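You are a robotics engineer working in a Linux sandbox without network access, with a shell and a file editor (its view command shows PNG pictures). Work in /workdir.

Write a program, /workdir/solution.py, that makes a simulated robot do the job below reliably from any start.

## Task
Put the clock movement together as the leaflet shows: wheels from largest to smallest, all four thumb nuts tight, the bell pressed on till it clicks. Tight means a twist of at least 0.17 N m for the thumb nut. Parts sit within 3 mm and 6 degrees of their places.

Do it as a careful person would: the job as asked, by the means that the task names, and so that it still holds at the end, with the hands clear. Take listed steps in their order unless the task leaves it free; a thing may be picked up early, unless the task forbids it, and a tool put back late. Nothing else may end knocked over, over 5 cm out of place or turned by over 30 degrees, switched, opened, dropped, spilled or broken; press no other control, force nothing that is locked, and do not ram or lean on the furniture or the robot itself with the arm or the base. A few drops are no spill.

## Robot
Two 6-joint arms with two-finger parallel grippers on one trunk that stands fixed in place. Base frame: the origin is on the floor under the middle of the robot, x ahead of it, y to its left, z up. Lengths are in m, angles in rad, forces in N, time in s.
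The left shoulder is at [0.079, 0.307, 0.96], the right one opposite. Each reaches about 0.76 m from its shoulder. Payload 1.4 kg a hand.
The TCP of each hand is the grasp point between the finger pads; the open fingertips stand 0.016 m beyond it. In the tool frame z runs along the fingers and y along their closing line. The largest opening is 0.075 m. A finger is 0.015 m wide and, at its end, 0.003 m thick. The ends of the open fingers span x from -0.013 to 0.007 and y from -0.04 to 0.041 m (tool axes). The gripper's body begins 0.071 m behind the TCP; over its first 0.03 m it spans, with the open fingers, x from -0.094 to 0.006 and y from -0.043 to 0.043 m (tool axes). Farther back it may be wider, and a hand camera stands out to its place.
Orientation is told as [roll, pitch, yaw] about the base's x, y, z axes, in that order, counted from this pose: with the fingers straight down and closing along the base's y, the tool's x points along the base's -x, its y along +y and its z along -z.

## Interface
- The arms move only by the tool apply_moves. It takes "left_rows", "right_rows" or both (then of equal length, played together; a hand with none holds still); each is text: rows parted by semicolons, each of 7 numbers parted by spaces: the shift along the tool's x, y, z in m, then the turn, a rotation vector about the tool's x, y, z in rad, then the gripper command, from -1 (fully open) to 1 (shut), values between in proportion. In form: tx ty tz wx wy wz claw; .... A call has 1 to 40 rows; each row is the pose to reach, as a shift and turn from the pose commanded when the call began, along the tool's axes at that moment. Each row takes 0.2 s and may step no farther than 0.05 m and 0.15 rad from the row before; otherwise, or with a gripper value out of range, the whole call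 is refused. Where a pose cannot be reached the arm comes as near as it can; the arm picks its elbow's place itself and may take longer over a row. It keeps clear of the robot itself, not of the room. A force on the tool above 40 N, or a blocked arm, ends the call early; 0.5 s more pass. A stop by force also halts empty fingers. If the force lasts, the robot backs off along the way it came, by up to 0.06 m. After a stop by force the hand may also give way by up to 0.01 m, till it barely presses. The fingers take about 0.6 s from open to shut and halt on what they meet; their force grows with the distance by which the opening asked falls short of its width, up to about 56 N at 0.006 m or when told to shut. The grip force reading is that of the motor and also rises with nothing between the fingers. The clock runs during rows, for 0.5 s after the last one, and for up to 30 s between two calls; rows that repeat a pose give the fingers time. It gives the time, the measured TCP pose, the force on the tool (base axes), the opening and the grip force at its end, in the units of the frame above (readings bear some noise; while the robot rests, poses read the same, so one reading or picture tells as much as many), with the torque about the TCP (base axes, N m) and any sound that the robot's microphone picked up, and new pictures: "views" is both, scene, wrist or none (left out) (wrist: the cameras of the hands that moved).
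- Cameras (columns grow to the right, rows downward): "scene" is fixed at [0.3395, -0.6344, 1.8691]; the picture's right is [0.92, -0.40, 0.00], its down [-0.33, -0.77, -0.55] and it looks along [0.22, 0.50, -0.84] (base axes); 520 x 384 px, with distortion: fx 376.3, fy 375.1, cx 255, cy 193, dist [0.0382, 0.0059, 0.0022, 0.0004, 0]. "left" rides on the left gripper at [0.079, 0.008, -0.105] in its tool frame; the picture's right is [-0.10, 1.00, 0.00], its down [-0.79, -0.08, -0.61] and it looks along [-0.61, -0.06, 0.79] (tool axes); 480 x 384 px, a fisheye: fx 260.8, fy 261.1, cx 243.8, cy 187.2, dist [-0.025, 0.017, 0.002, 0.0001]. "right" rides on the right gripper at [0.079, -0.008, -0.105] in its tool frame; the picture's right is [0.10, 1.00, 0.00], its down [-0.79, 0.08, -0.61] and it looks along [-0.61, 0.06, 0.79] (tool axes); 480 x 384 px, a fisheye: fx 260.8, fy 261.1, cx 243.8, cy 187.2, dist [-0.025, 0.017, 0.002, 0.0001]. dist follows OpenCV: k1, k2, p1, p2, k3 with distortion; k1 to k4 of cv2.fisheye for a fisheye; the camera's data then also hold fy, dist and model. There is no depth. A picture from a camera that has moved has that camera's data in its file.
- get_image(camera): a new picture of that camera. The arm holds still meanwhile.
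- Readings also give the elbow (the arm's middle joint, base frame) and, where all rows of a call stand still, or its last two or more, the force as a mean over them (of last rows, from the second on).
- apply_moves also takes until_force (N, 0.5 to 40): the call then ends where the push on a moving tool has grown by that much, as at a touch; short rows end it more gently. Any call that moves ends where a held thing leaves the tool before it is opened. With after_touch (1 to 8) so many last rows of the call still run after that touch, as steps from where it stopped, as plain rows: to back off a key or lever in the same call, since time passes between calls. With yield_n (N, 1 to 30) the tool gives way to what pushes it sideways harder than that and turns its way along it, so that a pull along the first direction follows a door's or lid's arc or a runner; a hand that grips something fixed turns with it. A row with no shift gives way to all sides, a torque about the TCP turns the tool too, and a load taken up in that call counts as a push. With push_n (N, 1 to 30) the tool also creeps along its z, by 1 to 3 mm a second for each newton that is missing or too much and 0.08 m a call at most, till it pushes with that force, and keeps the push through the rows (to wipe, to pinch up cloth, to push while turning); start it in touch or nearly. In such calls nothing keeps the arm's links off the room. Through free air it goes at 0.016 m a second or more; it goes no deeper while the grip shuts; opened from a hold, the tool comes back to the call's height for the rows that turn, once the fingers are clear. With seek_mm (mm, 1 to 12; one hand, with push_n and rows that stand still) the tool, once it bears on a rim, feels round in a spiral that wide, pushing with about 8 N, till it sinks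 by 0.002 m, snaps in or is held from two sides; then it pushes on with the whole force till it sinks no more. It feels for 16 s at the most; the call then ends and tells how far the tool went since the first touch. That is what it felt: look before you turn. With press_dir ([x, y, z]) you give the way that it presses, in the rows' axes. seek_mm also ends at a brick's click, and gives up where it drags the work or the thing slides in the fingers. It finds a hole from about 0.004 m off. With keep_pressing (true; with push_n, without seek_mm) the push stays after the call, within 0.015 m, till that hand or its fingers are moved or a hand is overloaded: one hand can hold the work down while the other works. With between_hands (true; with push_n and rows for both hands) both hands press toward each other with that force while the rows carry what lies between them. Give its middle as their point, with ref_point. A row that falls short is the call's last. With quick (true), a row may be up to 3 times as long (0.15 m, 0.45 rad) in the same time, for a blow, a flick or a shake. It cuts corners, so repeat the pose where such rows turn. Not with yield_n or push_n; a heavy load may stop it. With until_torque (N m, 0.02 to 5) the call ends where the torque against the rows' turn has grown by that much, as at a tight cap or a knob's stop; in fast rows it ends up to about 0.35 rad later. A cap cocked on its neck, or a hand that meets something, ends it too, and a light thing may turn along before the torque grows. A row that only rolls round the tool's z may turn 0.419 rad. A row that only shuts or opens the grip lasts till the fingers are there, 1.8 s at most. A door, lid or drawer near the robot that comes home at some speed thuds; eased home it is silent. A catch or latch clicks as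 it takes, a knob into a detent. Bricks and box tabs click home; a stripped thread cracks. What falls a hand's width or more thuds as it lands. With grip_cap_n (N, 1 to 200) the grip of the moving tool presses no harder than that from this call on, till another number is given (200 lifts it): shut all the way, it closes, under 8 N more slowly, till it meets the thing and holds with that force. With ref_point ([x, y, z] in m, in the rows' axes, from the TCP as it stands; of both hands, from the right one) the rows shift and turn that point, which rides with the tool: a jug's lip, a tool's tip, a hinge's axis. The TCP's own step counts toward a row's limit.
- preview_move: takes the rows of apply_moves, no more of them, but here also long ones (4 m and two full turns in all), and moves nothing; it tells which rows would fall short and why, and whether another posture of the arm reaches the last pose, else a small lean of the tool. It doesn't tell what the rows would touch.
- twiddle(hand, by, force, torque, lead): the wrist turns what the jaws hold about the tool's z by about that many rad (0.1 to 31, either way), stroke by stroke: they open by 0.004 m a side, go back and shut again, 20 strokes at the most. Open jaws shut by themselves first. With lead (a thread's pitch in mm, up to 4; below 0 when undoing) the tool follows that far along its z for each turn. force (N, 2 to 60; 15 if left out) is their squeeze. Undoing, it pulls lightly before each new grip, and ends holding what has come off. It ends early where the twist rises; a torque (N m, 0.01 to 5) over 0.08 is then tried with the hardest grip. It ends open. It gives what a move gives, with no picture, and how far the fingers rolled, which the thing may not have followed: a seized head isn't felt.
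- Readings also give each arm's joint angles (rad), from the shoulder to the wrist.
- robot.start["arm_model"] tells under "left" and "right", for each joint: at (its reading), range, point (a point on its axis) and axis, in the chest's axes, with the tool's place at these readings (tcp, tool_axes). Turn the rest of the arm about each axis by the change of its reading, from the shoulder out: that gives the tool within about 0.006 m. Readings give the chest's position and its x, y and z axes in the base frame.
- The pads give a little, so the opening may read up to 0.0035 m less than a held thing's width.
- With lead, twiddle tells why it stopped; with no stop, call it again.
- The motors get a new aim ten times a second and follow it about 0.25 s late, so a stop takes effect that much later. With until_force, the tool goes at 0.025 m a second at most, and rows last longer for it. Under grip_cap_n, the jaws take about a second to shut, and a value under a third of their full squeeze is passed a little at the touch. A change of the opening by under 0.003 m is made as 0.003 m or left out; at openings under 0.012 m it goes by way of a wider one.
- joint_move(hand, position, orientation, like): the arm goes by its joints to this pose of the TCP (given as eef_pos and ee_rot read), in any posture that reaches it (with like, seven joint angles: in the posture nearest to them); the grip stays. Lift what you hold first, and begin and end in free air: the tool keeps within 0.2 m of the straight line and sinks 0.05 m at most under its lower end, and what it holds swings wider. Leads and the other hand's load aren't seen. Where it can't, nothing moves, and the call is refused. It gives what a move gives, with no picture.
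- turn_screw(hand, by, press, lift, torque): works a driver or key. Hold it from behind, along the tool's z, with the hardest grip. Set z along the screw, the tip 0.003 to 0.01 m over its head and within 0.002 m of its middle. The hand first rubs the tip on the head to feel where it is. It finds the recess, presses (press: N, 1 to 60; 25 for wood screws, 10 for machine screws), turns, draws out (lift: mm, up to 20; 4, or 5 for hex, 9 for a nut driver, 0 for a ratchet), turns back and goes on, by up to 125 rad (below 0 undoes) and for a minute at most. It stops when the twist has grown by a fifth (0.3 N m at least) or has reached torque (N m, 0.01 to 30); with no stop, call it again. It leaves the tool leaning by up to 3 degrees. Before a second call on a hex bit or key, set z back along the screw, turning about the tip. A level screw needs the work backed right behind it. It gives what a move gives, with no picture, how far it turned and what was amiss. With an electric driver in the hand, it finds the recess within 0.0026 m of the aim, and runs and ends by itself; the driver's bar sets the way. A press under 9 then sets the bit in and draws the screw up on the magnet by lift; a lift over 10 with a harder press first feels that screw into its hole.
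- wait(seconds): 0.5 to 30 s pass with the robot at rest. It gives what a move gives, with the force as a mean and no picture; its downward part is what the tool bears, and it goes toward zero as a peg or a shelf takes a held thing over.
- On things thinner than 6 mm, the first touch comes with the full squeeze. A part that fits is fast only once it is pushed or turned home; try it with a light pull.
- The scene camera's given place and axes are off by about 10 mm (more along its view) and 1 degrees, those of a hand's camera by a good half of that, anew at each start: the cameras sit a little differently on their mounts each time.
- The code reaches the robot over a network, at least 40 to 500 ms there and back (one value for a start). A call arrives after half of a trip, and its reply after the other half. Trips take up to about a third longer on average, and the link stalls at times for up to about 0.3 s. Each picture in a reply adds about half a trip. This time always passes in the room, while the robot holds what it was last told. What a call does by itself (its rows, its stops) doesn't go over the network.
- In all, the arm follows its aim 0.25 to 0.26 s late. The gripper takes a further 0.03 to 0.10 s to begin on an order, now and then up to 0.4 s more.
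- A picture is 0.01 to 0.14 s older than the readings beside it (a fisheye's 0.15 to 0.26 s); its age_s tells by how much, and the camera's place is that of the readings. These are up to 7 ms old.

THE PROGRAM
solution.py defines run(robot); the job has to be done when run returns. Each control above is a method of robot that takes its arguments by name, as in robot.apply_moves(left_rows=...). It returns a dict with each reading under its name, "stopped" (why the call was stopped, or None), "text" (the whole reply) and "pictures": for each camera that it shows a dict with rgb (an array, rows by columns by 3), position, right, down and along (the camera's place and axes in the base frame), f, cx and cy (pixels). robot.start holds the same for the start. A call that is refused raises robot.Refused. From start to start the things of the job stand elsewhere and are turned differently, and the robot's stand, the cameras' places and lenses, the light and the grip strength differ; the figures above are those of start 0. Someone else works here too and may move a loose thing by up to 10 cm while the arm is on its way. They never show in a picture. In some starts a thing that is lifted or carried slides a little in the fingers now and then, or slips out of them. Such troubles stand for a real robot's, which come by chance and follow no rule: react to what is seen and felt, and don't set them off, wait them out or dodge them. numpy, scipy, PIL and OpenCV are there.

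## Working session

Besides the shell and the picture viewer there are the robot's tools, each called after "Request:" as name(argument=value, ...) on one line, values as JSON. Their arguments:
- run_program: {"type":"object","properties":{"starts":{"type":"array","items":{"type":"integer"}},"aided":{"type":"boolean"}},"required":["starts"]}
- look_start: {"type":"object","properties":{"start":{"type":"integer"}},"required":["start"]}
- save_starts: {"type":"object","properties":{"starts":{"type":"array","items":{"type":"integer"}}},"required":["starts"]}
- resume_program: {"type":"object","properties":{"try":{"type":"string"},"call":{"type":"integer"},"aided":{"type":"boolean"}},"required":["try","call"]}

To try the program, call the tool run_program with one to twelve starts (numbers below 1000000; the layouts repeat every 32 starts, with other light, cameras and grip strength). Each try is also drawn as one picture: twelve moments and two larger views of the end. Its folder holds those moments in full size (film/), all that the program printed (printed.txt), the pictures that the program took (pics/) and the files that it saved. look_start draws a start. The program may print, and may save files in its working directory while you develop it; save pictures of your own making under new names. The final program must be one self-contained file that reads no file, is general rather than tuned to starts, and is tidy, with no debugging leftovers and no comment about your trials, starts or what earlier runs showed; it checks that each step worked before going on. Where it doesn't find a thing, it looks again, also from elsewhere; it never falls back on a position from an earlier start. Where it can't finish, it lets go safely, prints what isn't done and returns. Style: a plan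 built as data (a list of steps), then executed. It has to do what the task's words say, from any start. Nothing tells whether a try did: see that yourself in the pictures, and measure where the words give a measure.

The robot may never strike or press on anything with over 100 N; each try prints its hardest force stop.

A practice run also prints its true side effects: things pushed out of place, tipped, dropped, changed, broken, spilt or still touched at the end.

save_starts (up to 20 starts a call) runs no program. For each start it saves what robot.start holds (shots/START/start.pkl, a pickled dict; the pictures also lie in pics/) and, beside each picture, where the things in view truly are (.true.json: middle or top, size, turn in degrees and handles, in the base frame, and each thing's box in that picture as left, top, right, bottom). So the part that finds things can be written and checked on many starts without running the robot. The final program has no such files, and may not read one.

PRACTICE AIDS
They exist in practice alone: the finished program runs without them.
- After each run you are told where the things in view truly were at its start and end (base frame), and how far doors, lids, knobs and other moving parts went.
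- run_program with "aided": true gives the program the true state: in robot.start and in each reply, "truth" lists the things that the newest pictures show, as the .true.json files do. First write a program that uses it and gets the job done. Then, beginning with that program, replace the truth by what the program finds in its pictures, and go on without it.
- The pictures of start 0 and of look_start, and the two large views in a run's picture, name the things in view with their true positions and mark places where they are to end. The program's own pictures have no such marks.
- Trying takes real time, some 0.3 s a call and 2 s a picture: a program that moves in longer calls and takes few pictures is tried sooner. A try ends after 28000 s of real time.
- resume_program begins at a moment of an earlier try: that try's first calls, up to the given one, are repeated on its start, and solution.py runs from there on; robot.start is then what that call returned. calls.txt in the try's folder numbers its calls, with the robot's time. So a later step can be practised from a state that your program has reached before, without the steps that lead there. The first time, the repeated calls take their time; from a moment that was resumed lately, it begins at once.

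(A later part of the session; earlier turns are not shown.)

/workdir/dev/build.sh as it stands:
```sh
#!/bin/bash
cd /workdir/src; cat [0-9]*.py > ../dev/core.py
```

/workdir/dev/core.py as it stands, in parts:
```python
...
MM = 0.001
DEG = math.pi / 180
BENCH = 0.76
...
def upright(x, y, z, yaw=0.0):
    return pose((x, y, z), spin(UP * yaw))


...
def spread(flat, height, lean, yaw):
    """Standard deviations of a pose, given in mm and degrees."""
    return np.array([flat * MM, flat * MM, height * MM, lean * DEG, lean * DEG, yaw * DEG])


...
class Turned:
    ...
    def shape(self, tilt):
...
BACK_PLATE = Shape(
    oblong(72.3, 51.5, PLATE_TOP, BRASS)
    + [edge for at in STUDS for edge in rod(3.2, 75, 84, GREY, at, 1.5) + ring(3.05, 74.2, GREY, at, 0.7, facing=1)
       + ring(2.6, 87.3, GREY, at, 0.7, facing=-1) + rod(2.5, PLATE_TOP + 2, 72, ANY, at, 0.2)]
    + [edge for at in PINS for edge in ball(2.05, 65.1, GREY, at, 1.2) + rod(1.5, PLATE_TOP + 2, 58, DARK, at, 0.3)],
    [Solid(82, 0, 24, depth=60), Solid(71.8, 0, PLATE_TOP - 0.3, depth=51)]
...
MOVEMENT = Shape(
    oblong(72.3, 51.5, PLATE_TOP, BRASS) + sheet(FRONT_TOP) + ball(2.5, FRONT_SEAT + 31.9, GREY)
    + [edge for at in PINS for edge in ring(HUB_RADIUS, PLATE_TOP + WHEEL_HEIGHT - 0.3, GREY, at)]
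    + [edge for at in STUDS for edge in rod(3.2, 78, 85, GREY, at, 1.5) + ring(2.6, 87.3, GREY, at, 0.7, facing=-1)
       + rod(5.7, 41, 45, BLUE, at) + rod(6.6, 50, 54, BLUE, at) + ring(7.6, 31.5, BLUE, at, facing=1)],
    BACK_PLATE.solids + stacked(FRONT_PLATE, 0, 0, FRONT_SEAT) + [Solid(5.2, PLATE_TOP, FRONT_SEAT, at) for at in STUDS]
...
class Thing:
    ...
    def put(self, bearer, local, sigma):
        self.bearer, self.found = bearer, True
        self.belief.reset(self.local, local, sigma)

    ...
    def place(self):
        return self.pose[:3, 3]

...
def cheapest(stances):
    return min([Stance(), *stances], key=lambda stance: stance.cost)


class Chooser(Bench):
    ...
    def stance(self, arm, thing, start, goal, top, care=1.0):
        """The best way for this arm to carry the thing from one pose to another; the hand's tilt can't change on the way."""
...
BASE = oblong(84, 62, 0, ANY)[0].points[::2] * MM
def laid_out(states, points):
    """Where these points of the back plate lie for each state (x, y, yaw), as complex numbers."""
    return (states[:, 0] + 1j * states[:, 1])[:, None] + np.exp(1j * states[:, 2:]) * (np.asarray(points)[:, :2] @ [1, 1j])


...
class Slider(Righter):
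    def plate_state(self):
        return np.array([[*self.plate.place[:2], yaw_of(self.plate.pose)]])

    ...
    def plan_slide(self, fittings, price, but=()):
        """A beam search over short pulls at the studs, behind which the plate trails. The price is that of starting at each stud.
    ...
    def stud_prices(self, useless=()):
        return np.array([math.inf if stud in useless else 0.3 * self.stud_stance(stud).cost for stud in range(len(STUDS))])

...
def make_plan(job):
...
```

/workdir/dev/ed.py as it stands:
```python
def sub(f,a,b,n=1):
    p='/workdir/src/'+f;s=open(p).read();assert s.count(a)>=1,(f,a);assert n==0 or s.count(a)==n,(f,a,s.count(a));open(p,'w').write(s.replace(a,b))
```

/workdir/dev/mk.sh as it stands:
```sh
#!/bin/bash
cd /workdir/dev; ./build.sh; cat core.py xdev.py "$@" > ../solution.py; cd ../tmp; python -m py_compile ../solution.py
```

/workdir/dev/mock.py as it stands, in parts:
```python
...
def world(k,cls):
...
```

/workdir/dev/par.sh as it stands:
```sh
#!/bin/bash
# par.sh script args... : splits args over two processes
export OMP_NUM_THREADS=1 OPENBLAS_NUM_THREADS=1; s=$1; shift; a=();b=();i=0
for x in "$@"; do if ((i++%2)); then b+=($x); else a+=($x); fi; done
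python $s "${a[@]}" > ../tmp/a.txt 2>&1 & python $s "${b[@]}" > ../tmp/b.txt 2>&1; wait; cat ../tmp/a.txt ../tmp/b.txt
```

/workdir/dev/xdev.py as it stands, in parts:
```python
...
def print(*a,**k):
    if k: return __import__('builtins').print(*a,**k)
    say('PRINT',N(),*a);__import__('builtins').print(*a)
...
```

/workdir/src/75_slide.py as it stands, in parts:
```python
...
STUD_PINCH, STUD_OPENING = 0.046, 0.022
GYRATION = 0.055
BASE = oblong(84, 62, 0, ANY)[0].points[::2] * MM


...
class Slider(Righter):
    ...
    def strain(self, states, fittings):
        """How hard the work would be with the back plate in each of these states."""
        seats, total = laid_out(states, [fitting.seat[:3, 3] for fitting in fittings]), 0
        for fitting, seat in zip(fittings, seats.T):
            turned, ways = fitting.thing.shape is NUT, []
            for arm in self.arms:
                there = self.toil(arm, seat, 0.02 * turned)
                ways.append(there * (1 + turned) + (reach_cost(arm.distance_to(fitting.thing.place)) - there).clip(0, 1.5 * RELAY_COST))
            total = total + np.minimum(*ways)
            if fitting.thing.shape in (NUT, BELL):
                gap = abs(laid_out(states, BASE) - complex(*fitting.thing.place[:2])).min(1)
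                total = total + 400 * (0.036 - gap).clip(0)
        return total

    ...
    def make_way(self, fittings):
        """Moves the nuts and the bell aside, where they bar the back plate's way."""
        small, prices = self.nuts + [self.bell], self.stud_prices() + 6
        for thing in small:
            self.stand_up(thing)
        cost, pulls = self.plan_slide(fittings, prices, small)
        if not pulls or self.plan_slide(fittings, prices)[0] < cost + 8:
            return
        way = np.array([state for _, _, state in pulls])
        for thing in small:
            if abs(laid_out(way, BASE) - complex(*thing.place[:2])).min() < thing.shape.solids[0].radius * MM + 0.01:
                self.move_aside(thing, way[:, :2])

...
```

```bash
cd /workdir/dev; cat mock.py | head -40; cat > s83.py <<'E'
from mock import *
for k in map(int,sys.argv[1:]):
    W=world(k,Assembler);plan=make_plan(W);F=plan[1].details[0];small=W.nuts+[W.bell]
    for but in ((),small):
        c,pl=W.plan_slide(F,W.stud_prices()+6,but);st=pl[-1][2] if pl else W.plate_state()[0]
        was=W.plate.pose;W.plate.put(None,upright(st[0],st[1],BENCH,st[2]),spread(1,1,1,1));W.plate.shape=MOVEMENT;out=[]
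        for th in small:
            s=cheapest(W.stance(a,th,th.pose,th.pose,0,.25) for a in W.arms);out.append('%s g%.0f t%.0f c%.0f'%((th.place[:2]/MM).round(),abs(laid_out(st[None],BASE)-complex(*th.place[:2])).min()/MM,s.tilt/DEG,s.cost))
        print(k,'%.0f'%c,''.join(str(x[0]) for x in pl),st/[MM,MM,DEG],out);W.plate.put(None,was,spread(1,1,1,1));W.plate.shape=BACK_PLATE
E
./par.sh s83.py 27 3 30 9 10
```

```text
import pickle,sys,time
from core import *
from lay import layout
from s13 import truth,NM
np.set_printoptions(precision=2,suppress=True,linewidth=200)
class R: start=pickle.load(open('../shots/0/start.pkl','rb'))
def rests():
    out={}
    for k in range(32):
        T=layout(k);r=[t for t in T if t['name']=='plate rest'];F=[t for t in T if t['name']=='clock front plate'][0]
        out[k]=(r[0]['centre'][:2],r[0]['yaw']) if r else (F['centre'][:2],90) if F['foot_top_z'][0]>.765 else None
    return out
RESTS=rests()
def world(k,cls):
    W=cls(R);T=truth(k);used=[]
    for th in W.things:
        if th in (W.chest,W.rest) or th.bearer: continue
        t=[t for t in T if t['name']==NM.get(th.name,th.name) and id(t) not in used][0];used.append(id(t))
        th.put(None,upright(*t['centre'][:2],t['foot_top_z'][0] if th is W.front else BENCH,t['yaw']*DEG),spread(1,1,1,1))
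    if RESTS[k]: W.rest.put(None,upright(*RESTS[k][0],BENCH,RESTS[k][1]*DEG),spread(1,1,1,1))
    X=max(pickle.load(open('../tmp/chest.pkl','rb'))[k],max(carried(t.pose,t.shape.points)[:,0].max() for t in W.things if t.known)+.025)
    ys=[t.place[1] for t in W.things if t.known];Y=min((min(ys)+max(ys))/2-.035,min(ys)+.4);K=pickle.load(open('../tmp/chesty.pkl','rb'))
    if k in K: Y=K[k][1]*MM
    W.chest.put(None,upright(X,Y,BENCH),spread(1,1,1,1));return W
def fittings(W):
    seat=lambda at,z:pose(np.array([*at,z])*MM)
    return ([Fitting(t,seat(a,31),.0335) for t,a in zip(W.wheels,PINS)]+[Fitting(t,seat(a,31),.056) for t,a in zip(W.pillars,STUDS)]+[Fitting(W.front,seat((0,0),73),.0145)]
      +[Fitting(t,seat(a,82),.005) for t,a in zip(W.nuts,STUDS)]+[Fitting(W.bell,seat((0,0),85),.01)])
def final(W,path):
    P=W.plate.pose
    for stud,spot in path:
        s=complex(*carried(P,np.array([*STUDS[stud],0])*MM)[:2]);l=s-complex(*P[:2,3]);t=(l.conjugate()*(spot-s)).imag/(.055**2+abs(l)**2);m=spot-l*np.exp(1j*t);P=upright(m.real,m.imag,BENCH,yaw_of(P)+t)
    return P
if __name__=='__main__':
  for k in map(int,sys.argv[1:]):
    t0=time.time();W=world(k,Slider);F=fittings(W);st=[W.stud_stance(s) for s in range(4)];W.plan_slide(F,[2.5+.2*s.cost for s in st]);c,path=W.debug
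    s0=W.strain(np.array([[*W.plate.place[:2],yaw_of(W.plate.pose)]]),F)[0];P=final(W,path)
    d=lambda P:' '.join('/'.join('%.0f'%(100*a.distance_to(carried(P,np.array([*s,0])*MM))) for a in W.arms) for s in STUDS)
    print(k,'X%.2f'%W.chest.place[0],'%.0f->%.0f'%(s0,c),''.join(str(p[0]) for p in path),W.plate.place[:2],P[:2,3],'%.0f'%(wrapped(yaw_of(P)-yaw_of(W.plate.pose))/DEG),d(P),'t%.1f'%(time.time()-t0),flush=True)
27 71 33333333333333222222 [ 463.86 -140.93  -77.13] ['[ 538. -361.] g147 t8 c2', '[ 487. -179.] g42 t0 cinf', '[ 513. -528.] g304 t8 c2', '[ 594. -293.] g102 t14 c3', '[ 578. -440.] g233 t17 c1']
27 65 33333333333333332222222 [ 461.79 -140.68  -70.85] ['[ 538. -361.] g149 t8 c2', '[ 487. -179.] g40 t0 cinf', '[ 513. -528.] g299 t8 c2', '[ 594. -293.] g106 t14 c3', '[ 578. -440.] g237 t17 c1']
30 45 1111111111111111110000 [416.51 -11.31  91.54] ['[ 595. -115.] g119 t23 c4', '[ 452. -328.] g234 t8 c2', '[ 616. -175.] g162 t23 c4', '[ 524. -414.] g324 t8 c2', '[ 429. -510.] g415 t8 c0']
30 45 1111111111111111110000 [416.51 -11.31  91.54] ['[ 595. -115.] g119 t23 c4', '[ 452. -328.] g234 t8 c2', '[ 616. -175.] g162 t23 c4', '[ 524. -414.] g324 t8 c2', '[ 429. -510.] g415 t8 c0']
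10 78 33333203322222 [491.72  27.79 -89.71] ['[ 719. -342.] g335 t44 c9', '[ 573. -423.] g368 t14 c2', '[ 467. -105.] g49 t8 c2', '[ 521. -311.] g255 t8 c2', '[ 541. -482.] g426 t11 c0']
10 78 33333203322222 [491.72  27.79 -89.71] ['[ 719. -342.] g335 t44 c9', '[ 573. -423.] g368 t14 c2', '[ 467. -105.] g49 t8 c2', '[ 521. -311.] g255 t8 c2', '[ 541. -482.] g426 t11 c0']
3 51 333333333 [444.93   4.56 -89.69] ['[ 628. -234.] g200 t23 c4', '[ 489. -175.] g96 t8 c2', '[ 550. -195.] g128 t8 c2', '[ 417. -256.] g176 t8 c2', '[ 525. -305.] g228 t8 c0']
3 51 333333333 [444.93   4.56 -89.69] ['[ 628. -234.] g200 t23 c4', '[ 489. -175.] g96 t8 c2', '[ 550. -195.] g128 t8 c2', '[ 417. -256.] g176 t8 c2', '[ 525. -305.] g228 t8 c0']
9 58 111111111111111100 [452.52  43.    89.88] ['[ 590. -157.] g141 t20 c3', '[ 658. -237.] g246 t29 c5', '[ 686. -162.] g214 t41 c9', '[683. -59.] g171 t47 c10', '[ 479. -339.] g298 t8 c0']
9 58 111111111111111100 [452.52  43.    89.88] ['[ 590. -157.] g141 t20 c3', '[ 658. -237.] g246 t29 c5', '[ 686. -162.] g214 t41 c9', '[683. -59.] g171 t47 c10', '[ 479. -339.] g298 t8 c0']
```

```bash
cd /workdir/dev; python - <<'E'
from ed import sub
f='75_slide.py'
sub(f,"total = total + 400 * (0.036 - gap).clip(0)","total = total + np.interp(gap, (0.01, 0.036, ELBOW_ROOM, ELBOW_ROOM + 0.01), (14, 4, 3, 0))")
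sub(f,"GYRATION = 0.055\n","GYRATION = 0.055\nELBOW_ROOM = 0.052\n")
sub(f,'''where they bar the back plate's way."""''','''where they bar the back plate's way or would lie too close to it in the end."""''')
sub(f,"""        cost, pulls = self.plan_slide(fittings, prices, small)
        if not pulls or self.plan_slide(fittings, prices)[0] < cost + 8:
            return
        way = np.array([state for _, _, state in pulls])
        for thing in small:
            if abs(laid_out(way, BASE) - complex(*thing.place[:2])).min() < thing.shape.solids[0].radius * MM + 0.01:
""","""        cleared, as_it_is = self.plan_slide(fittings, prices, small), self.plan_slide(fittings, prices)
        _, pulls = cleared if cleared[0] + 6 < as_it_is[0] else as_it_is
        way = np.array([*self.plate_state(), *(state for _, _, state in pulls)])
        for thing in small:
            gaps = abs(laid_out(way, BASE) - complex(*thing.place[:2])).min(1)
            if gaps[-1] < ELBOW_ROOM or gaps.min() < thing.shape.solids[0].radius * MM + 0.004:
""")
E
./mk.sh; time ./par.sh mock2.py $(seq 0 31) | sort -n | cut -c1-230
```

```text
Still running in the background as job /tmp/bash_jobs.1000/8cdbb983bbac (pid 3687).
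```

```bash
cat /tmp/bash_jobs.1000/8cdbb983bbac/stdout | sed 's/\/140//g' | cut -c1-200
```

```text
0 2:3l17 x460 L17 L23 L26 L29 R20 R29 L11 L29 | R8 | R35>R17!(R20/120) R35>R8(R8) R20!(L8) R8(R8) R35>R8 t43
1 x375 L8 L8 L8 L8 L8 L11 L8 L8 | R8 | R17!(L8) R8(L8) R8(L8) R8(L8) R23 t22
2 0:19r17 0:5l17 x409 L23 L14 L14 L14 R11 R20 L8 L23 | R8 | R29>R8(R8) R14(R8) R8(L8) R8(R8) R8 t80
3 3:9l17 x443 L11 L14 L8 L14 L23 L8 L11 L8 | R38 | R23!(R11) R26!(L8) R8(R8) R14(L8) R11 t47
4 0:25r17 x324 L20 L17 L11 L20 L11 L8 L8 L8 | R8 | R23!(R8) R8!(L8) R8(L8) R8(L8) R8 t74
5 [[319. -67.]>[325. 117.]] 2:11r17 x417 L17 L11 L32>R8 L29 R23 L26 L8 L8 | R8 | R29>R8(R8) R8(R8) L8(L8) R8(L8) R8 t61
6 [[473.  -9.]>[367. 168.]] x366 L8 L8 L8 L14 L8 L11 L8 L8 | R8 | R35>L8(L8) R8(L8) L8(L8) R8(L8) R8 t22
7 2:13r17 x419 L11 L17 L17>R8 L26 R17 L11 R29 L8 | R8 | R23!(R8) R17!(R8) R8(R8) R8(L8) R8 t54
8 x467 L11 L11 L8 L11 L26 L11 L14 L8 | R17 | R29!(L29/100) R20>L8(L8) R8(R8) R8(L8) R20 t21
9 1:16l17 0:2l17 x454 L11 L8 L8 L8 L8 L23 L8 L8 | R17 | R47>L8(L8) R41>R14(R23) R29!(L8) R20!(L8) R17 t66
10 [[ 467. -105.]>[ 475. -287.]] 3:6l17 0:3r17 2:7l20 x492 L11 L17 L14 L20 L17 L32 L8 L17 | R32 | R44>L32!(L20/120) R20!(R29/120) R23!(L8) R8(R8) R23 t78
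11 2:4l17 1:6l17 x382 L8 L17 L8 L8 L20 L8 L11 L8 | R8 | R32>R8(R8) R20!(L8) R8(L8) R8(L8) R8 t58
12 1:12l17 x303 L11 L11 L8 L8 L8 L8 L8 L8 | R14 | L41>L8(L8) R8(L8) R8(L8) R8(L8) R8 t43
13 x424 L11 L11 L11 L14 L11 L23 L8 L11 | R17 | R38>L8(L8) R8(R8) R8(L8) R8(R8) R8 t19
14 2:6l17 x441 L17 L17 L17 L20 L29 L14 L17 L8 | R8 | R29>R8(R8) R20!(L11) R8(R8) R8(L8) R8 t36
15 1:15l20 x402 L11 L8 L8 L8 L8 L23 L8 L8 | R29 | R29>L8(L8) R8(R8) R8(L8) R8(L8) R8 t48
16 1:7l17 x423 L11 L17 L20 R17 R14 R20 L8 L17 | R8 | R29>R11(R14) R20!(R8) R8(L8) R8(R8) R8 t41
17 0:17r17 x389 L17 L29 L8 L8 L20 L8 L11 L8 | R8 | R47>R8(R8) R14(L8) R8(R8) R8(L8) R35>R8 t53
18 3:16l17 x376 L8 L8 L8 L8 L8 L8 L8 L8 | R11 | R38>L8(L8) R23>L8(L8) L8(L8) R11(L8) R14 t51
19 2:10l17 x342 L8 L29 L11 L14 R14 L8 L8 L8 | R26 | R8(R8) R8(L8) R8(L8) R8(L8) R35>R8 t44
20 0:17r29 1:5r17 x460 L20 L14 L14 L11 L17 L26>R11 L8 L17 | R11 | R32!(L20) R29>R11(R11) R11(L8) R8(R8) R41>R17 t68
21 2:3l17 3:13l17 x396 L14 L11 L17 L26 L23 L8 L11 L8 | R17 | R8(R8) R14(L8) R8(L8) R8(L8) R8 t53
22 3:8l17 x417 L8 L8 L8 L14 L8 L23 L8 L11 | L38>L14 | R20!(L8) R14(R8) R8(L8) R8(L8) R8 t49
23 x387 L8 L8 L8 L8 L8 L17 L8 L8 | R26 | R23!(L8) R8(R8) R8(L8) R8(L8) R47>L8 t27
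24 0:9l17 x376 L11 L8 L8 R20 R17 L11 L8 L8 | R8 | R8!(R8) R8(R8) R8(L8) R8(L8) R8 t45
25 [[459.   6.]>[375. -20.]] x433 L8 L8 L8 L8 L11 L8 L8 L8 | L17 | R17>L8(L8) R14>L8(L8) R8(L8) L8(L8) R26 t31
26 x361 L8 L8 L8 L14 L8 L23 L8 L14 | R20 | R29>R8(L8) R8(R8) R8(L8) R8(R8) R8 t27
27 [[ 487. -179.]>[ 414. -438.]] 3:14r20 2:5r17 1:11r17 x426 L17 L20 R23 R14 R8 R14 L11 L23 | R8 | R14(R8) R8(R8) R8(L8) R8(R8) R17 t119
28 3:20l23 x480 L17 L23 L23 L29 L23 L8>R20 L8 L23 | R17 | R32!(L29/100) R11(R11) R11(L8) R8(R8) R26 t86
29 2:9l17 1:9l35 2:2l17 1:17l20 x449 L8 L8 L8 L8 L8 L8 L8 L8 | L26 | R8>L8(L8) R8>L8(L8) R8>L8(L8) R8>L8(L8) R8>L8 t144
30 1:17r26 0:3l17 x415 L11 L8 L8 L8 L8 L23 L8 L11 | R8 | R23!(L8) R23!(R8) R8(L8) R8(L8) R8 t62
31 1:4l17 x375 L8 L8 L8 L8 R14 L8 L11 L8 | R8 | R41>R8(R8) R32>L8(L8) R8(R8) R8(L8) R11 t50
```

```bash
cd /workdir; rm -rf src_026; cp -r src src_026; cd dev; ./mk.sh; cd ..; python -c "import solution; print('ok')"; du -sh runs; df -h . | tail -1
```

```text
ok
1.2G	runs
/dev/vda        252G  2.8G   79G   4% /
```

Request:
run_program(starts=[173,174,175,176,177,181,182,184,186,190,187,166], aided=true)

```text
start 173: the program ran to its end; ended at 2932 s after 1092 calls; force stops 0; side effects: none; picture: runs/026_start173/film.png
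truly, at the start (base frame, m): clock back plate middle [0.424, -0.016, 0.803], turned -94.0 degrees; spring barrel middle [0.56, 0.248, 0.788], turned -97.0 degrees; large wheel middle [0.57, 0.324, 0.788], turned -97.0 degrees; middle wheel middle [0.551, 0.175, 0.788], turned -97.0 degrees; small wheel middle [0.543, 0.113, 0.788], turned -97.0 degrees; blued pillar middle [0.5, 0.313, 0.789], turned -97.0 degrees; blued pillar middle [0.493, 0.257, 0.789], turned -97.0 degrees; blued pillar middle [0.486, 0.201, 0.789], turned -97.0 degrees; blued pillar middle [0.479, 0.146, 0.789], turned -97.0 degrees; clock front plate middle [0.59, -0.178, 0.776], turned 9.0 degrees; thumb nut middle [0.558, -0.27, 0.767], turned 0.0 degrees; thumb nut middle [0.413, -0.406, 0.767], turned 99.0 degrees; thumb nut middle [0.421, -0.318, 0.767], turned -117.0 degrees; thumb nut middle [0.628, -0.325, 0.767], turned 91.0 degrees; copper bell middle [0.411, -0.509, 0.774], turned -30.0 degrees; green baize board middle [0.527, 0.223, 0.772], turned -97.0 degrees
truly, at the end (base frame, m): clock back plate middle [0.424, -0.015, 0.803], turned -94.0 degrees; spring barrel middle [0.424, 0.021, 0.811], turned -130.0 degrees; large wheel middle [0.435, -0.011, 0.811], turned -172.0 degrees; middle wheel middle [0.413, -0.033, 0.811], turned -58.0 degrees; small wheel middle [0.428, -0.055, 0.811], turned -111.0 degrees; blued pillar middle [0.46, -0.078, 0.812], turned -152.0 degrees; blued pillar middle [0.38, -0.072, 0.812], turned -141.0 degrees; blued pillar middle [0.388, 0.047, 0.812], turned -121.0 degrees; blued pillar middle [0.468, 0.042, 0.812], turned -100.0 degrees; clock front plate middle [0.425, -0.016, 0.849], turned 86.0 degrees; thumb nut middle [0.46, -0.078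, 0.843], turned -86.0 degrees; thumb nut middle [0.388, 0.047, 0.843], turned -138.0 degrees; thumb nut middle [0.38, -0.073, 0.843], turned -99.0 degrees; thumb nut middle [0.468, 0.042, 0.843], turned -175.0 degrees; copper bell middle [0.425, -0.016, 0.859], turned 38.0 degrees; plate rest middle [0.436, -0.199, 0.765], turned -88.0 degrees
truly, parts that move: sewing drawer number ten slides from 0 (shut) to 133 (open) mm: 0 at the start, 0 to 0 on the way, 0 at the end; sewing drawer number six slides from 0 (shut) to 133 (open) mm: 0 at the start, 0 to 0 on the way, 0 at the end; sewing drawer number nine slides from 0 (shut) to 133 (open) mm: 0 at the start, 0 to 0 on the way, -0 at the end; sewing drawer number four slides from 0 (shut) to 133 (open) mm: 0 at the start, 0 to 0 on the way, -0 at the end; desk fan speed dial turns from 0 (shut) to 120 (open) degrees: 0 at the start, 0 to 0 on the way, 0 at the end
Trouble with "screw thumb nut 1 tight": the fingers did not close on the thumb nut as they should
Trouble with "screw thumb nut 1 tight": the right arm was stopped (stopped in row 10 (right hand): the arm was blocked (hand on something outside); the commanded pose is now the measured one)
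Trouble with "screw thumb nut 1 tight": the left arm was stopped (stopped in row 5 (left hand): the held thing left the tool; the commanded pose is now the measured one)
Trouble with "screw thumb nut 2 tight": the right arm was stopped (stopped in row 6 (right hand): the held thing left the tool; the commanded pose is now the measured one)
The clock movement is put together.

start 174: the program ran to its end; ended at 2979 s after 1145 calls; force stops 0; side effects: none; picture: runs/026_start174/film.png
truly, at the start (base frame, m): clock back plate middle [0.477, -0.074, 0.803], turned -90.0 degrees; spring barrel middle [0.584, 0.209, 0.788], turned -100.0 degrees; large wheel middle [0.597, 0.285, 0.788], turned -100.0 degrees; middle wheel middle [0.572, 0.137, 0.788], turned -100.0 degrees; small wheel middle [0.562, 0.075, 0.788], turned -100.0 degrees; blued pillar middle [0.526, 0.277, 0.789], turned -100.0 degrees; blued pillar middle [0.517, 0.222, 0.789], turned -100.0 degrees; blued pillar middle [0.508, 0.166, 0.789], turned -100.0 degrees; blued pillar middle [0.499, 0.111, 0.789], turned -100.0 degrees; clock front plate middle [0.478, -0.278, 0.786], turned -102.0 degrees; thumb nut middle [0.426, -0.445, 0.767], turned -169.0 degrees; thumb nut middle [0.445, -0.401, 0.767], turned 89.0 degrees; thumb nut middle [0.608, -0.284, 0.767], turned 114.0 degrees; thumb nut middle [0.649, -0.339, 0.767], turned -35.0 degrees; copper bell middle [0.505, -0.413, 0.774], turned -118.0 degrees; plate rest middle [0.485, -0.262, 0.765], turned -88.0 degrees
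truly, at the end (base frame, m): clock back plate middle [0.437, -0.038, 0.803], turned -97.0 degrees; spring barrel middle [0.439, -0.001, 0.811], turned -128.0 degrees; large wheel middle [0.449, -0.035, 0.811], turned -172.0 degrees; middle wheel middle [0.426, -0.055, 0.811], turned -64.0 degrees; small wheel middle [0.44, -0.077, 0.811], turned -125.0 degrees; blued pillar middle [0.404, 0.027, 0.812], turned -136.0 degrees; blued pillar middle [0.39, -0.092, 0.812], turned -139.0 degrees; blued pillar middle [0.47, -0.102, 0.812], turned -122.0 degrees; blued pillar middle [0.485, 0.017, 0.812], turned -104.0 degrees; clock front plate middle [0.437, -0.037, 0.849], turned -96.0 degrees; thumb nut middle [0.39, -0.092, 0.843], turned -135.0 degrees; thumb nut middle [0.405, 0.027, 0.843], turned 139.0 degrees; thumb nut middle [0.47, -0.102, 0.843], turned 121.0 degrees; thumb nut middle [0.484, 0.017, 0.843], turned -25.0 degrees; copper bell middle [0.437, -0.037, 0.859], turned -57.0 degrees; plate rest middle [0.485, -0.262, 0.765], turned -88.0 degrees
truly, parts that move: sewing drawer number six slides from 0 (shut) to 133 (open) mm: 0 at the start, 0 to 0 on the way, 0 at the end; sewing drawer number eight slides from 0 (shut) to 133 (open) mm: 0 at the start, 0 to 0 on the way, 0 at the end; sewing drawer number nine slides from 0 (shut) to 133 (open) mm: 0 at the start, 0 to 0 on the way, 0 at the end; desk fan speed dial turns from 0 (shut) to 120 (open) degrees: 0 at the start, 0 to 0 on the way, 0 at the end; sewing drawer number four slides from 0 (shut) to 133 (open) mm: 0 at the start, 0 to 0 on the way, 0 at the end; top desk drawer slides from 0 (shut) to 351 (open) mm: 0 at the start, 0 to 0 on the way, 0 at the end; sewing drawer number five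 slides from 0 (shut) to 133 (open) mm: 0 at the start, 0 to 0 on the way, 0 at the end
Trouble with "put the front plate on": the back plate is not where it was
Trouble with "put the front plate on": the right arm was stopped (stopped in row 6 (right hand): the held thing left the tool; the commanded pose is now the measured one)
Trouble with "screw thumb nut 1 tight": the thumb nut is not where it was
Trouble with "screw thumb nut 1 tight": the left arm does not follow its aim
The clock movement is put together.

start 175: the program ran to its end; ended at 2847 s after 1125 calls; force stops 0; side effects: none; picture: runs/026_start175/film.png
truly, at the start (base frame, m): clock back plate middle [0.489, 0.066, 0.803], turned 148.0 degrees; spring barrel middle [0.489, 0.374, 0.788], turned -85.0 degrees; large wheel middle [0.481, 0.451, 0.788], turned -85.0 degrees; middle wheel middle [0.496, 0.302, 0.788], turned -85.0 degrees; small wheel middle [0.502, 0.239, 0.788], turned -85.0 degrees; blued pillar middle [0.416, 0.425, 0.789], turned -85.0 degrees; blued pillar middle [0.421, 0.369, 0.789], turned -85.0 degrees; blued pillar middle [0.426, 0.313, 0.789], turned -85.0 degrees; blued pillar middle [0.432, 0.257, 0.789], turned -85.0 degrees; clock front plate middle [0.594, -0.333, 0.776], turned 84.0 degrees; thumb nut middle [0.476, -0.346, 0.767], turned -71.0 degrees; thumb nut middle [0.401, -0.282, 0.767], turned -164.0 degrees; thumb nut middle [0.402, -0.191, 0.767], turned 50.0 degrees; thumb nut middle [0.6, -0.063, 0.767], turned 72.0 degrees; copper bell middle [0.479, -0.196, 0.774], turned -25.0 degrees; plate rest middle [0.438, -0.105, 0.765], turned -90.0 degrees
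truly, at the end (base frame, m): clock back plate middle [0.405, 0.023, 0.803], turned 92.0 degrees; spring barrel middle [0.408, -0.012, 0.811], turned -137.0 degrees; large wheel middle [0.394, 0.018, 0.811], turned -147.0 degrees; middle wheel middle [0.413, 0.042, 0.811], turned -122.0 degrees; small wheel middle [0.397, 0.062, 0.811], turned 97.0 degrees; blued pillar middle [0.447, -0.035, 0.812], turned -146.0 degrees; blued pillar middle [0.368, -0.038, 0.812], turned -144.0 degrees; blued pillar middle [0.442, 0.085, 0.812], turned -106.0 degrees; clock front plate middle [0.405, 0.024, 0.849], turned 92.0 degrees; thumb nut middle [0.442, 0.085, 0.843], turned 44.0 degrees; thumb nut middle [0.362, 0.082, 0.843], turned -55.0 degrees; thumb nut middle [0.367, -0.038, 0.843], turned 134.0 degrees; thumb nut middle [0.447, -0.035, 0.843], turned 143.0 degrees; copper bell middle [0.405, 0.024, 0.859], turned 6.0 degrees; green baize board middle [0.458, 0.343, 0.772], turned -85.0 degrees; desk fan vanes middle [0.653, -0.6, 1.025], turned to 0.0 degrees (shut 0.0, open 180.0)
truly, parts that move: sewing drawer number seven slides from 0 (shut) to 133 (open) mm: 0 at the start, 0 to 0 on the way, 0 at the end; sewing drawer number ten slides from 0 (shut) to 133 (open) mm: 0 at the start, 0 to 0 on the way, 0 at the end; desk fan speed dial turns from 0 (shut) to 120 (open) degrees: 0 at the start, 0 to 0 on the way, 0 at the end; sewing drawer number three slides from 0 (shut) to 133 (open) mm: 0 at the start, 0 to 0 on the way, 0 at the end; sewing drawer number eight slides from 0 (shut) to 133 (open) mm: 0 at the start, 0 to 0 on the way, 0 at the end; sewing drawer number five slides from 0 (shut) to 133 (open) mm: 0 at the start, 0 to 0 on the way, 0 at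 the end; sewing drawer number nine slides from 0 (shut) to 133 (open) mm: 0 at the start, 0 to 0 on the way, 0 at the end; desk fan vanes turns from 0 (shut) to 180 (open) degrees: 0 at the start, 0 to 0 on the way, 0 at the end
Trouble with "put the small wheel on its pin": the small wheel does not sit on its seat
The clock movement is put together.

start 176: the program ran to its end; ended at 2643 s after 1054 calls; force stops 0; side effects: none; picture: runs/026_start176/film.png
truly, at the start (base frame, m): clock back plate middle [0.478, -0.116, 0.803], turned 18.0 degrees; spring barrel middle [0.491, 0.163, 0.788], turned -93.0 degrees; large wheel middle [0.495, 0.24, 0.788], turned -93.0 degrees; middle wheel middle [0.488, 0.09, 0.788], turned -93.0 degrees; small wheel middle [0.485, 0.027, 0.788], turned -93.0 degrees; blued pillar middle [0.426, 0.224, 0.789], turned -93.0 degrees; blued pillar middle [0.423, 0.168, 0.789], turned -93.0 degrees; blued pillar middle [0.421, 0.112, 0.789], turned -93.0 degrees; blued pillar middle [0.418, 0.056, 0.789], turned -93.0 degrees; clock front plate middle [0.451, -0.319, 0.786], turned -79.0 degrees; thumb nut middle [0.61, -0.175, 0.767], turned -79.0 degrees; thumb nut middle [0.549, -0.24, 0.767], turned -66.0 degrees; thumb nut middle [0.598, -0.345, 0.767], turned -5.0 degrees; thumb nut middle [0.451, -0.455, 0.767], turned 49.0 degrees; copper bell middle [0.466, -0.552, 0.774], turned 79.0 degrees; plate rest middle [0.451, -0.319, 0.765], turned -79.0 degrees
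truly, at the end (base frame, m): clock back plate middle [0.419, -0.061, 0.803], turned 0.0 degrees; spring barrel middle [0.383, -0.063, 0.811], turned -118.0 degrees; large wheel middle [0.414, -0.05, 0.811], turned -56.0 degrees; middle wheel middle [0.437, -0.07, 0.811], turned -113.0 degrees; small wheel middle [0.458, -0.054, 0.811], turned -99.0 degrees; blued pillar middle [0.359, -0.021, 0.812], turned -128.0 degrees; blued pillar middle [0.359, -0.101, 0.812], turned -125.0 degrees; blued pillar middle [0.479, -0.02, 0.812], turned -110.0 degrees; blued pillar middle [0.479, -0.1, 0.812], turned -114.0 degrees; clock front plate middle [0.419, -0.061, 0.849], turned 0.0 degrees; thumb nut middle [0.479, -0.101, 0.843], turned -90.0 degrees; thumb nut middle [0.359, -0.101, 0.843], turned -53.0 degrees; thumb nut middle [0.478, -0.021, 0.843], turned 99.0 degrees; thumb nut middle [0.358, -0.021, 0.843], turned 175.0 degrees; copper bell middle [0.419, -0.061, 0.859], turned 144.0 degrees; plate rest middle [0.451, -0.319, 0.765], turned -79.0 degrees
truly, parts that move: sewing drawer number seven slides from 0 (shut) to 133 (open) mm: 0 at the start, 0 to 0 on the way, 0 at the end; top desk drawer slides from 0 (shut) to 351 (open) mm: 0 at the start, 0 to 0 on the way, 0 at the end; sewing drawer number eight slides from 0 (shut) to 133 (open) mm: 0 at the start, 0 to 0 on the way, 0 at the end; sewing drawer number three slides from 0 (shut) to 133 (open) mm: 0 at the start, 0 to 0 on the way, 0 at the end; sewing drawer number nine slides from 0 (shut) to 133 (open) mm: 0 at the start, 0 to 0 on the way, 0 at the end; sewing drawer number fourteen slides from 0 (shut) to 133 (open) mm: 0 at the start, 0 to 0 on the way, 0 at the end; sewing drawer number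 four slides from 0 (shut) to 133 (open) mm: 0 at the start, 0 to 0 on the way, 0 at the end; sewing drawer number five slides from 0 (shut) to 133 (open) mm: 0 at the start, 0 to 0 on the way, 0 at the end
The clock movement is put together.

start 177: the program ran to its end; ended at 3149 s after 1259 calls; force stops 0; side effects: none; picture: runs/026_start177/film.png
truly, at the start (base frame, m): clock back plate middle [0.503, -0.083, 0.803], turned -179.0 degrees; spring barrel middle [0.552, 0.196, 0.788], turned -117.0 degrees; large wheel middle [0.588, 0.264, 0.788], turned -117.0 degrees; middle wheel middle [0.519, 0.131, 0.788], turned -117.0 degrees; small wheel middle [0.49, 0.075, 0.788], turned -117.0 degrees; blued pillar middle [0.518, 0.277, 0.789], turned -117.0 degrees; blued pillar middle [0.492, 0.228, 0.789], turned -117.0 degrees; blued pillar middle [0.467, 0.178, 0.789], turned -117.0 degrees; blued pillar middle [0.441, 0.128, 0.789], turned -117.0 degrees; clock front plate middle [0.412, -0.288, 0.786], turned -89.0 degrees; thumb nut middle [0.555, -0.392, 0.767], turned -48.0 degrees; thumb nut middle [0.415, -0.435, 0.767], turned -62.0 degrees; thumb nut middle [0.548, -0.461, 0.767], turned 30.0 degrees; thumb nut middle [0.629, -0.146, 0.767], turned 142.0 degrees; copper bell middle [0.586, -0.322, 0.774], turned -37.0 degrees; plate rest middle [0.412, -0.288, 0.765], turned -89.0 degrees
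truly, at the end (base frame, m): clock back plate middle [0.419, -0.026, 0.803], turned -177.0 degrees; spring barrel middle [0.454, -0.022, 0.811], turned -115.0 degrees; large wheel middle [0.424, -0.037, 0.811], turned -121.0 degrees; middle wheel middle [0.4, -0.018, 0.811], turned -154.0 degrees; small wheel middle [0.38, -0.036, 0.811], turned -57.0 degrees; blued pillar middle [0.481, -0.063, 0.812], turned -155.0 degrees; blued pillar middle [0.476, 0.017, 0.812], turned -144.0 degrees; blued pillar middle [0.362, -0.07, 0.812], turned -154.0 degrees; blued pillar middle [0.357, 0.01, 0.812], turned -137.0 degrees; clock front plate middle [0.419, -0.025, 0.849], turned 3.0 degrees; thumb nut middle [0.361, -0.07, 0.843], turned 67.0 degrees; thumb nut middle [0.356, 0.01, 0.843], turned 64.0 degrees; thumb nut middle [0.476, 0.017, 0.843], turned 151.0 degrees; thumb nut middle [0.481, -0.063, 0.843], turned -152.0 degrees; copper bell middle [0.419, -0.025, 0.859], turned 3.0 degrees; plate rest middle [0.412, -0.288, 0.765], turned -89.0 degrees
truly, parts that move: sewing drawer number ten slides from 0 (shut) to 133 (open) mm: 0 at the start, 0 to 0 on the way, 0 at the end; sewing drawer number six slides from 0 (shut) to 133 (open) mm: 0 at the start, 0 to 0 on the way, 0 at the end; sewing drawer number eight slides from 0 (shut) to 133 (open) mm: 0 at the start, 0 to 0 on the way, 0 at the end; sewing drawer number three slides from 0 (shut) to 133 (open) mm: 0 at the start, 0 to 0 on the way, 0 at the end; sewing drawer number five slides from 0 (shut) to 133 (open) mm: 0 at the start, 0 to 0 on the way, 0 at the end; sewing drawer number nine slides from 0 (shut) to 133 (open) mm: 0 at the start, 0 to 0 on the way, 0 at the end; sewing drawer number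 four slides from 0 (shut) to 133 (open) mm: 0 at the start, 0 to 0 on the way, 0 at the end
Trouble with "bring the back plate within reach": the back plate is not where it was
The clock movement is put together.

start 181: the program ran to its end; ended at 4210 s after 1359 calls; force stops 0; side effects: none; picture: runs/026_start181/film.png
truly, at the start (base frame, m): clock back plate middle [0.46, 0.086, 0.803], turned -2.0 degrees; spring barrel middle [0.562, 0.359, 0.788], turned -77.0 degrees; large wheel middle [0.544, 0.434, 0.788], turned -77.0 degrees; middle wheel middle [0.578, 0.288, 0.788], turned -77.0 degrees; small wheel middle [0.593, 0.227, 0.788], turned -77.0 degrees; blued pillar middle [0.483, 0.399, 0.789], turned -77.0 degrees; blued pillar middle [0.495, 0.345, 0.789], turned -77.0 degrees; blued pillar middle [0.508, 0.29, 0.789], turned -77.0 degrees; blued pillar middle [0.521, 0.236, 0.789], turned -77.0 degrees; clock front plate middle [0.566, -0.109, 0.776], turned -103.0 degrees; thumb nut middle [0.564, -0.302, 0.767], turned 103.0 degrees; thumb nut middle [0.385, -0.354, 0.767], turned -134.0 degrees; thumb nut middle [0.45, -0.287, 0.767], turned -131.0 degrees; thumb nut middle [0.455, -0.201, 0.767], turned -94.0 degrees; copper bell middle [0.378, -0.248, 0.774], turned 54.0 degrees; plate rest middle [0.438, -0.105, 0.765], turned -90.0 degrees
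truly, at the end (base frame, m): clock back plate middle [0.416, 0.034, 0.803], turned 14.0 degrees; spring barrel middle [0.381, 0.023, 0.811], turned -123.0 degrees; large wheel middle [0.409, 0.043, 0.811], turned -11.0 degrees; middle wheel middle [0.436, 0.028, 0.811], turned 61.0 degrees; small wheel middle [0.452, 0.049, 0.811], turned -169.0 degrees; blued pillar middle [0.348, 0.059, 0.812], turned -126.0 degrees; blued pillar middle [0.367, -0.019, 0.812], turned -125.0 degrees; blued pillar middle [0.465, 0.087, 0.812], turned -97.0 degrees; blued pillar middle [0.484, 0.009, 0.812], turned -100.0 degrees; clock front plate middle [0.416, 0.033, 0.849], turned -166.0 degrees; thumb nut middle [0.484, 0.009, 0.843], turned 125.0 degrees; thumb nut middle [0.385, -0.354, 0.767], turned -134.0 degrees; thumb nut middle [0.45, -0.287, 0.767], turned -131.0 degrees; thumb nut middle [0.465, 0.087, 0.843], turned -15.0 degrees; copper bell middle [0.378, -0.248, 0.774], turned 54.0 degrees; green baize board middle [0.533, 0.325, 0.772], turned -76.0 degrees
truly, parts that move: sewing drawer number ten slides from 0 (shut) to 133 (open) mm: 0 at the start, 0 to 0 on the way, 0 at the end; desk fan speed dial turns from 0 (shut) to 120 (open) degrees: 0 at the start, 0 to 0 on the way, 0 at the end; sewing drawer number seven slides from 0 (shut) to 133 (open) mm: 0 at the start, 0 to 0 on the way, 0 at the end; sewing drawer number five slides from 0 (shut) to 133 (open) mm: 0 at the start, 0 to 0 on the way, 0 at the end
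Trouble with "put the large wheel on its pin": the left arm was stopped (stopped in row 5 (left hand): the held thing left the tool; the commanded pose is now the measured one)
Trouble with "put the middle wheel on its pin": the left arm was stopped (stopped in row 5 (left hand): the held thing left the tool; the commanded pose is now the measured one)
Trouble with "screw thumb nut 2 tight": the left arm was stopped (stopped in row 4 (left hand): the held thing left the tool; the commanded pose is now the measured one)
Trouble with "screw thumb nut 2 tight": the fingers did not get round the thumb nut
Trouble with "screw thumb nut 2 tight": the thumb nut does not get tight
Trouble with "screw thumb nut 2 tight": the thumb nut does not get tight
Trouble with "screw thumb nut 2 tight": the thumb nut does not get tight
Trouble with "screw thumb nut 2 tight": the thumb nut does not get tight
Not done: screw thumb nut 2 tight; screw thumb nut 3 tight; screw thumb nut 4 tight; press the bell on

start 182: the program ran to its end; ended at 2831 s after 1092 calls; force stops 0; side effects: none; picture: runs/026_start182/film.png
truly, at the start (base frame, m): clock back plate middle [0.474, 0.071, 0.803], turned -85.0 degrees; spring barrel middle [0.514, 0.363, 0.788], turned -91.0 degrees; large wheel middle [0.515, 0.44, 0.788], turned -91.0 degrees; middle wheel middle [0.513, 0.29, 0.788], turned -91.0 degrees; small wheel middle [0.512, 0.227, 0.788], turned -91.0 degrees; blued pillar middle [0.446, 0.421, 0.789], turned -91.0 degrees; blued pillar middle [0.446, 0.365, 0.789], turned -91.0 degrees; blued pillar middle [0.445, 0.309, 0.789], turned -91.0 degrees; blued pillar middle [0.444, 0.253, 0.789], turned -91.0 degrees; clock front plate middle [0.628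, 0.022, 0.776], turned -86.0 degrees; thumb nut middle [0.535, -0.335, 0.767], turned -82.0 degrees; thumb nut middle [0.606, -0.319, 0.767], turned 80.0 degrees; thumb nut middle [0.576, -0.196, 0.767], turned -43.0 degrees; thumb nut middle [0.456, -0.219, 0.767], turned -109.0 degrees; copper bell middle [0.515, -0.27, 0.774], turned 3.0 degrees; green baize board middle [0.483, 0.336, 0.772], turned -91.0 degrees
truly, at the end (base frame, m): clock back plate middle [0.446, 0.041, 0.803], turned -88.0 degrees; spring barrel middle [0.442, 0.077, 0.811], turned -130.0 degrees; large wheel middle [0.457, 0.046, 0.811], turned -174.0 degrees; middle wheel middle [0.437, 0.023, 0.811], turned -126.0 degrees; small wheel middle [0.454, 0.002, 0.811], turned -115.0 degrees; blued pillar middle [0.487, -0.018, 0.812], turned -147.0 degrees; blued pillar middle [0.484, 0.102, 0.812], turned -128.0 degrees; blued pillar middle [0.408, -0.02, 0.812], turned -124.0 degrees; clock front plate middle [0.446, 0.042, 0.849], turned -88.0 degrees; thumb nut middle [0.408, -0.02, 0.843], turned -44.0 degrees; thumb nut middle [0.488, -0.018, 0.843], turned 174.0 degrees; thumb nut middle [0.484, 0.102, 0.843], turned -27.0 degrees; thumb nut middle [0.404, 0.1, 0.843], turned -82.0 degrees; copper bell middle [0.446, 0.042, 0.859], turned 43.0 degrees; green baize board middle [0.48, 0.335, 0.772], turned -90.0 degrees
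truly, parts that move: sewing drawer number ten slides from 0 (shut) to 133 (open) mm: 0 at the start, 0 to 0 on the way, 0 at the end; desk fan speed dial turns from 0 (shut) to 120 (open) degrees: 0 at the start, 0 to 0 on the way, 0 at the end; sewing drawer number eight slides from 0 (shut) to 133 (open) mm: 0 at the start, 0 to 0 on the way, 0 at the end; sewing drawer number three slides from 0 (shut) to 133 (open) mm: 0 at the start, 0 to 0 on the way, 0 at the end; sewing drawer number five slides from 0 (shut) to 133 (open) mm: 0 at the start, 0 to 0 on the way, 0 at the end
Trouble with "screw thumb nut 2 tight": the fingers did not get round the thumb nut
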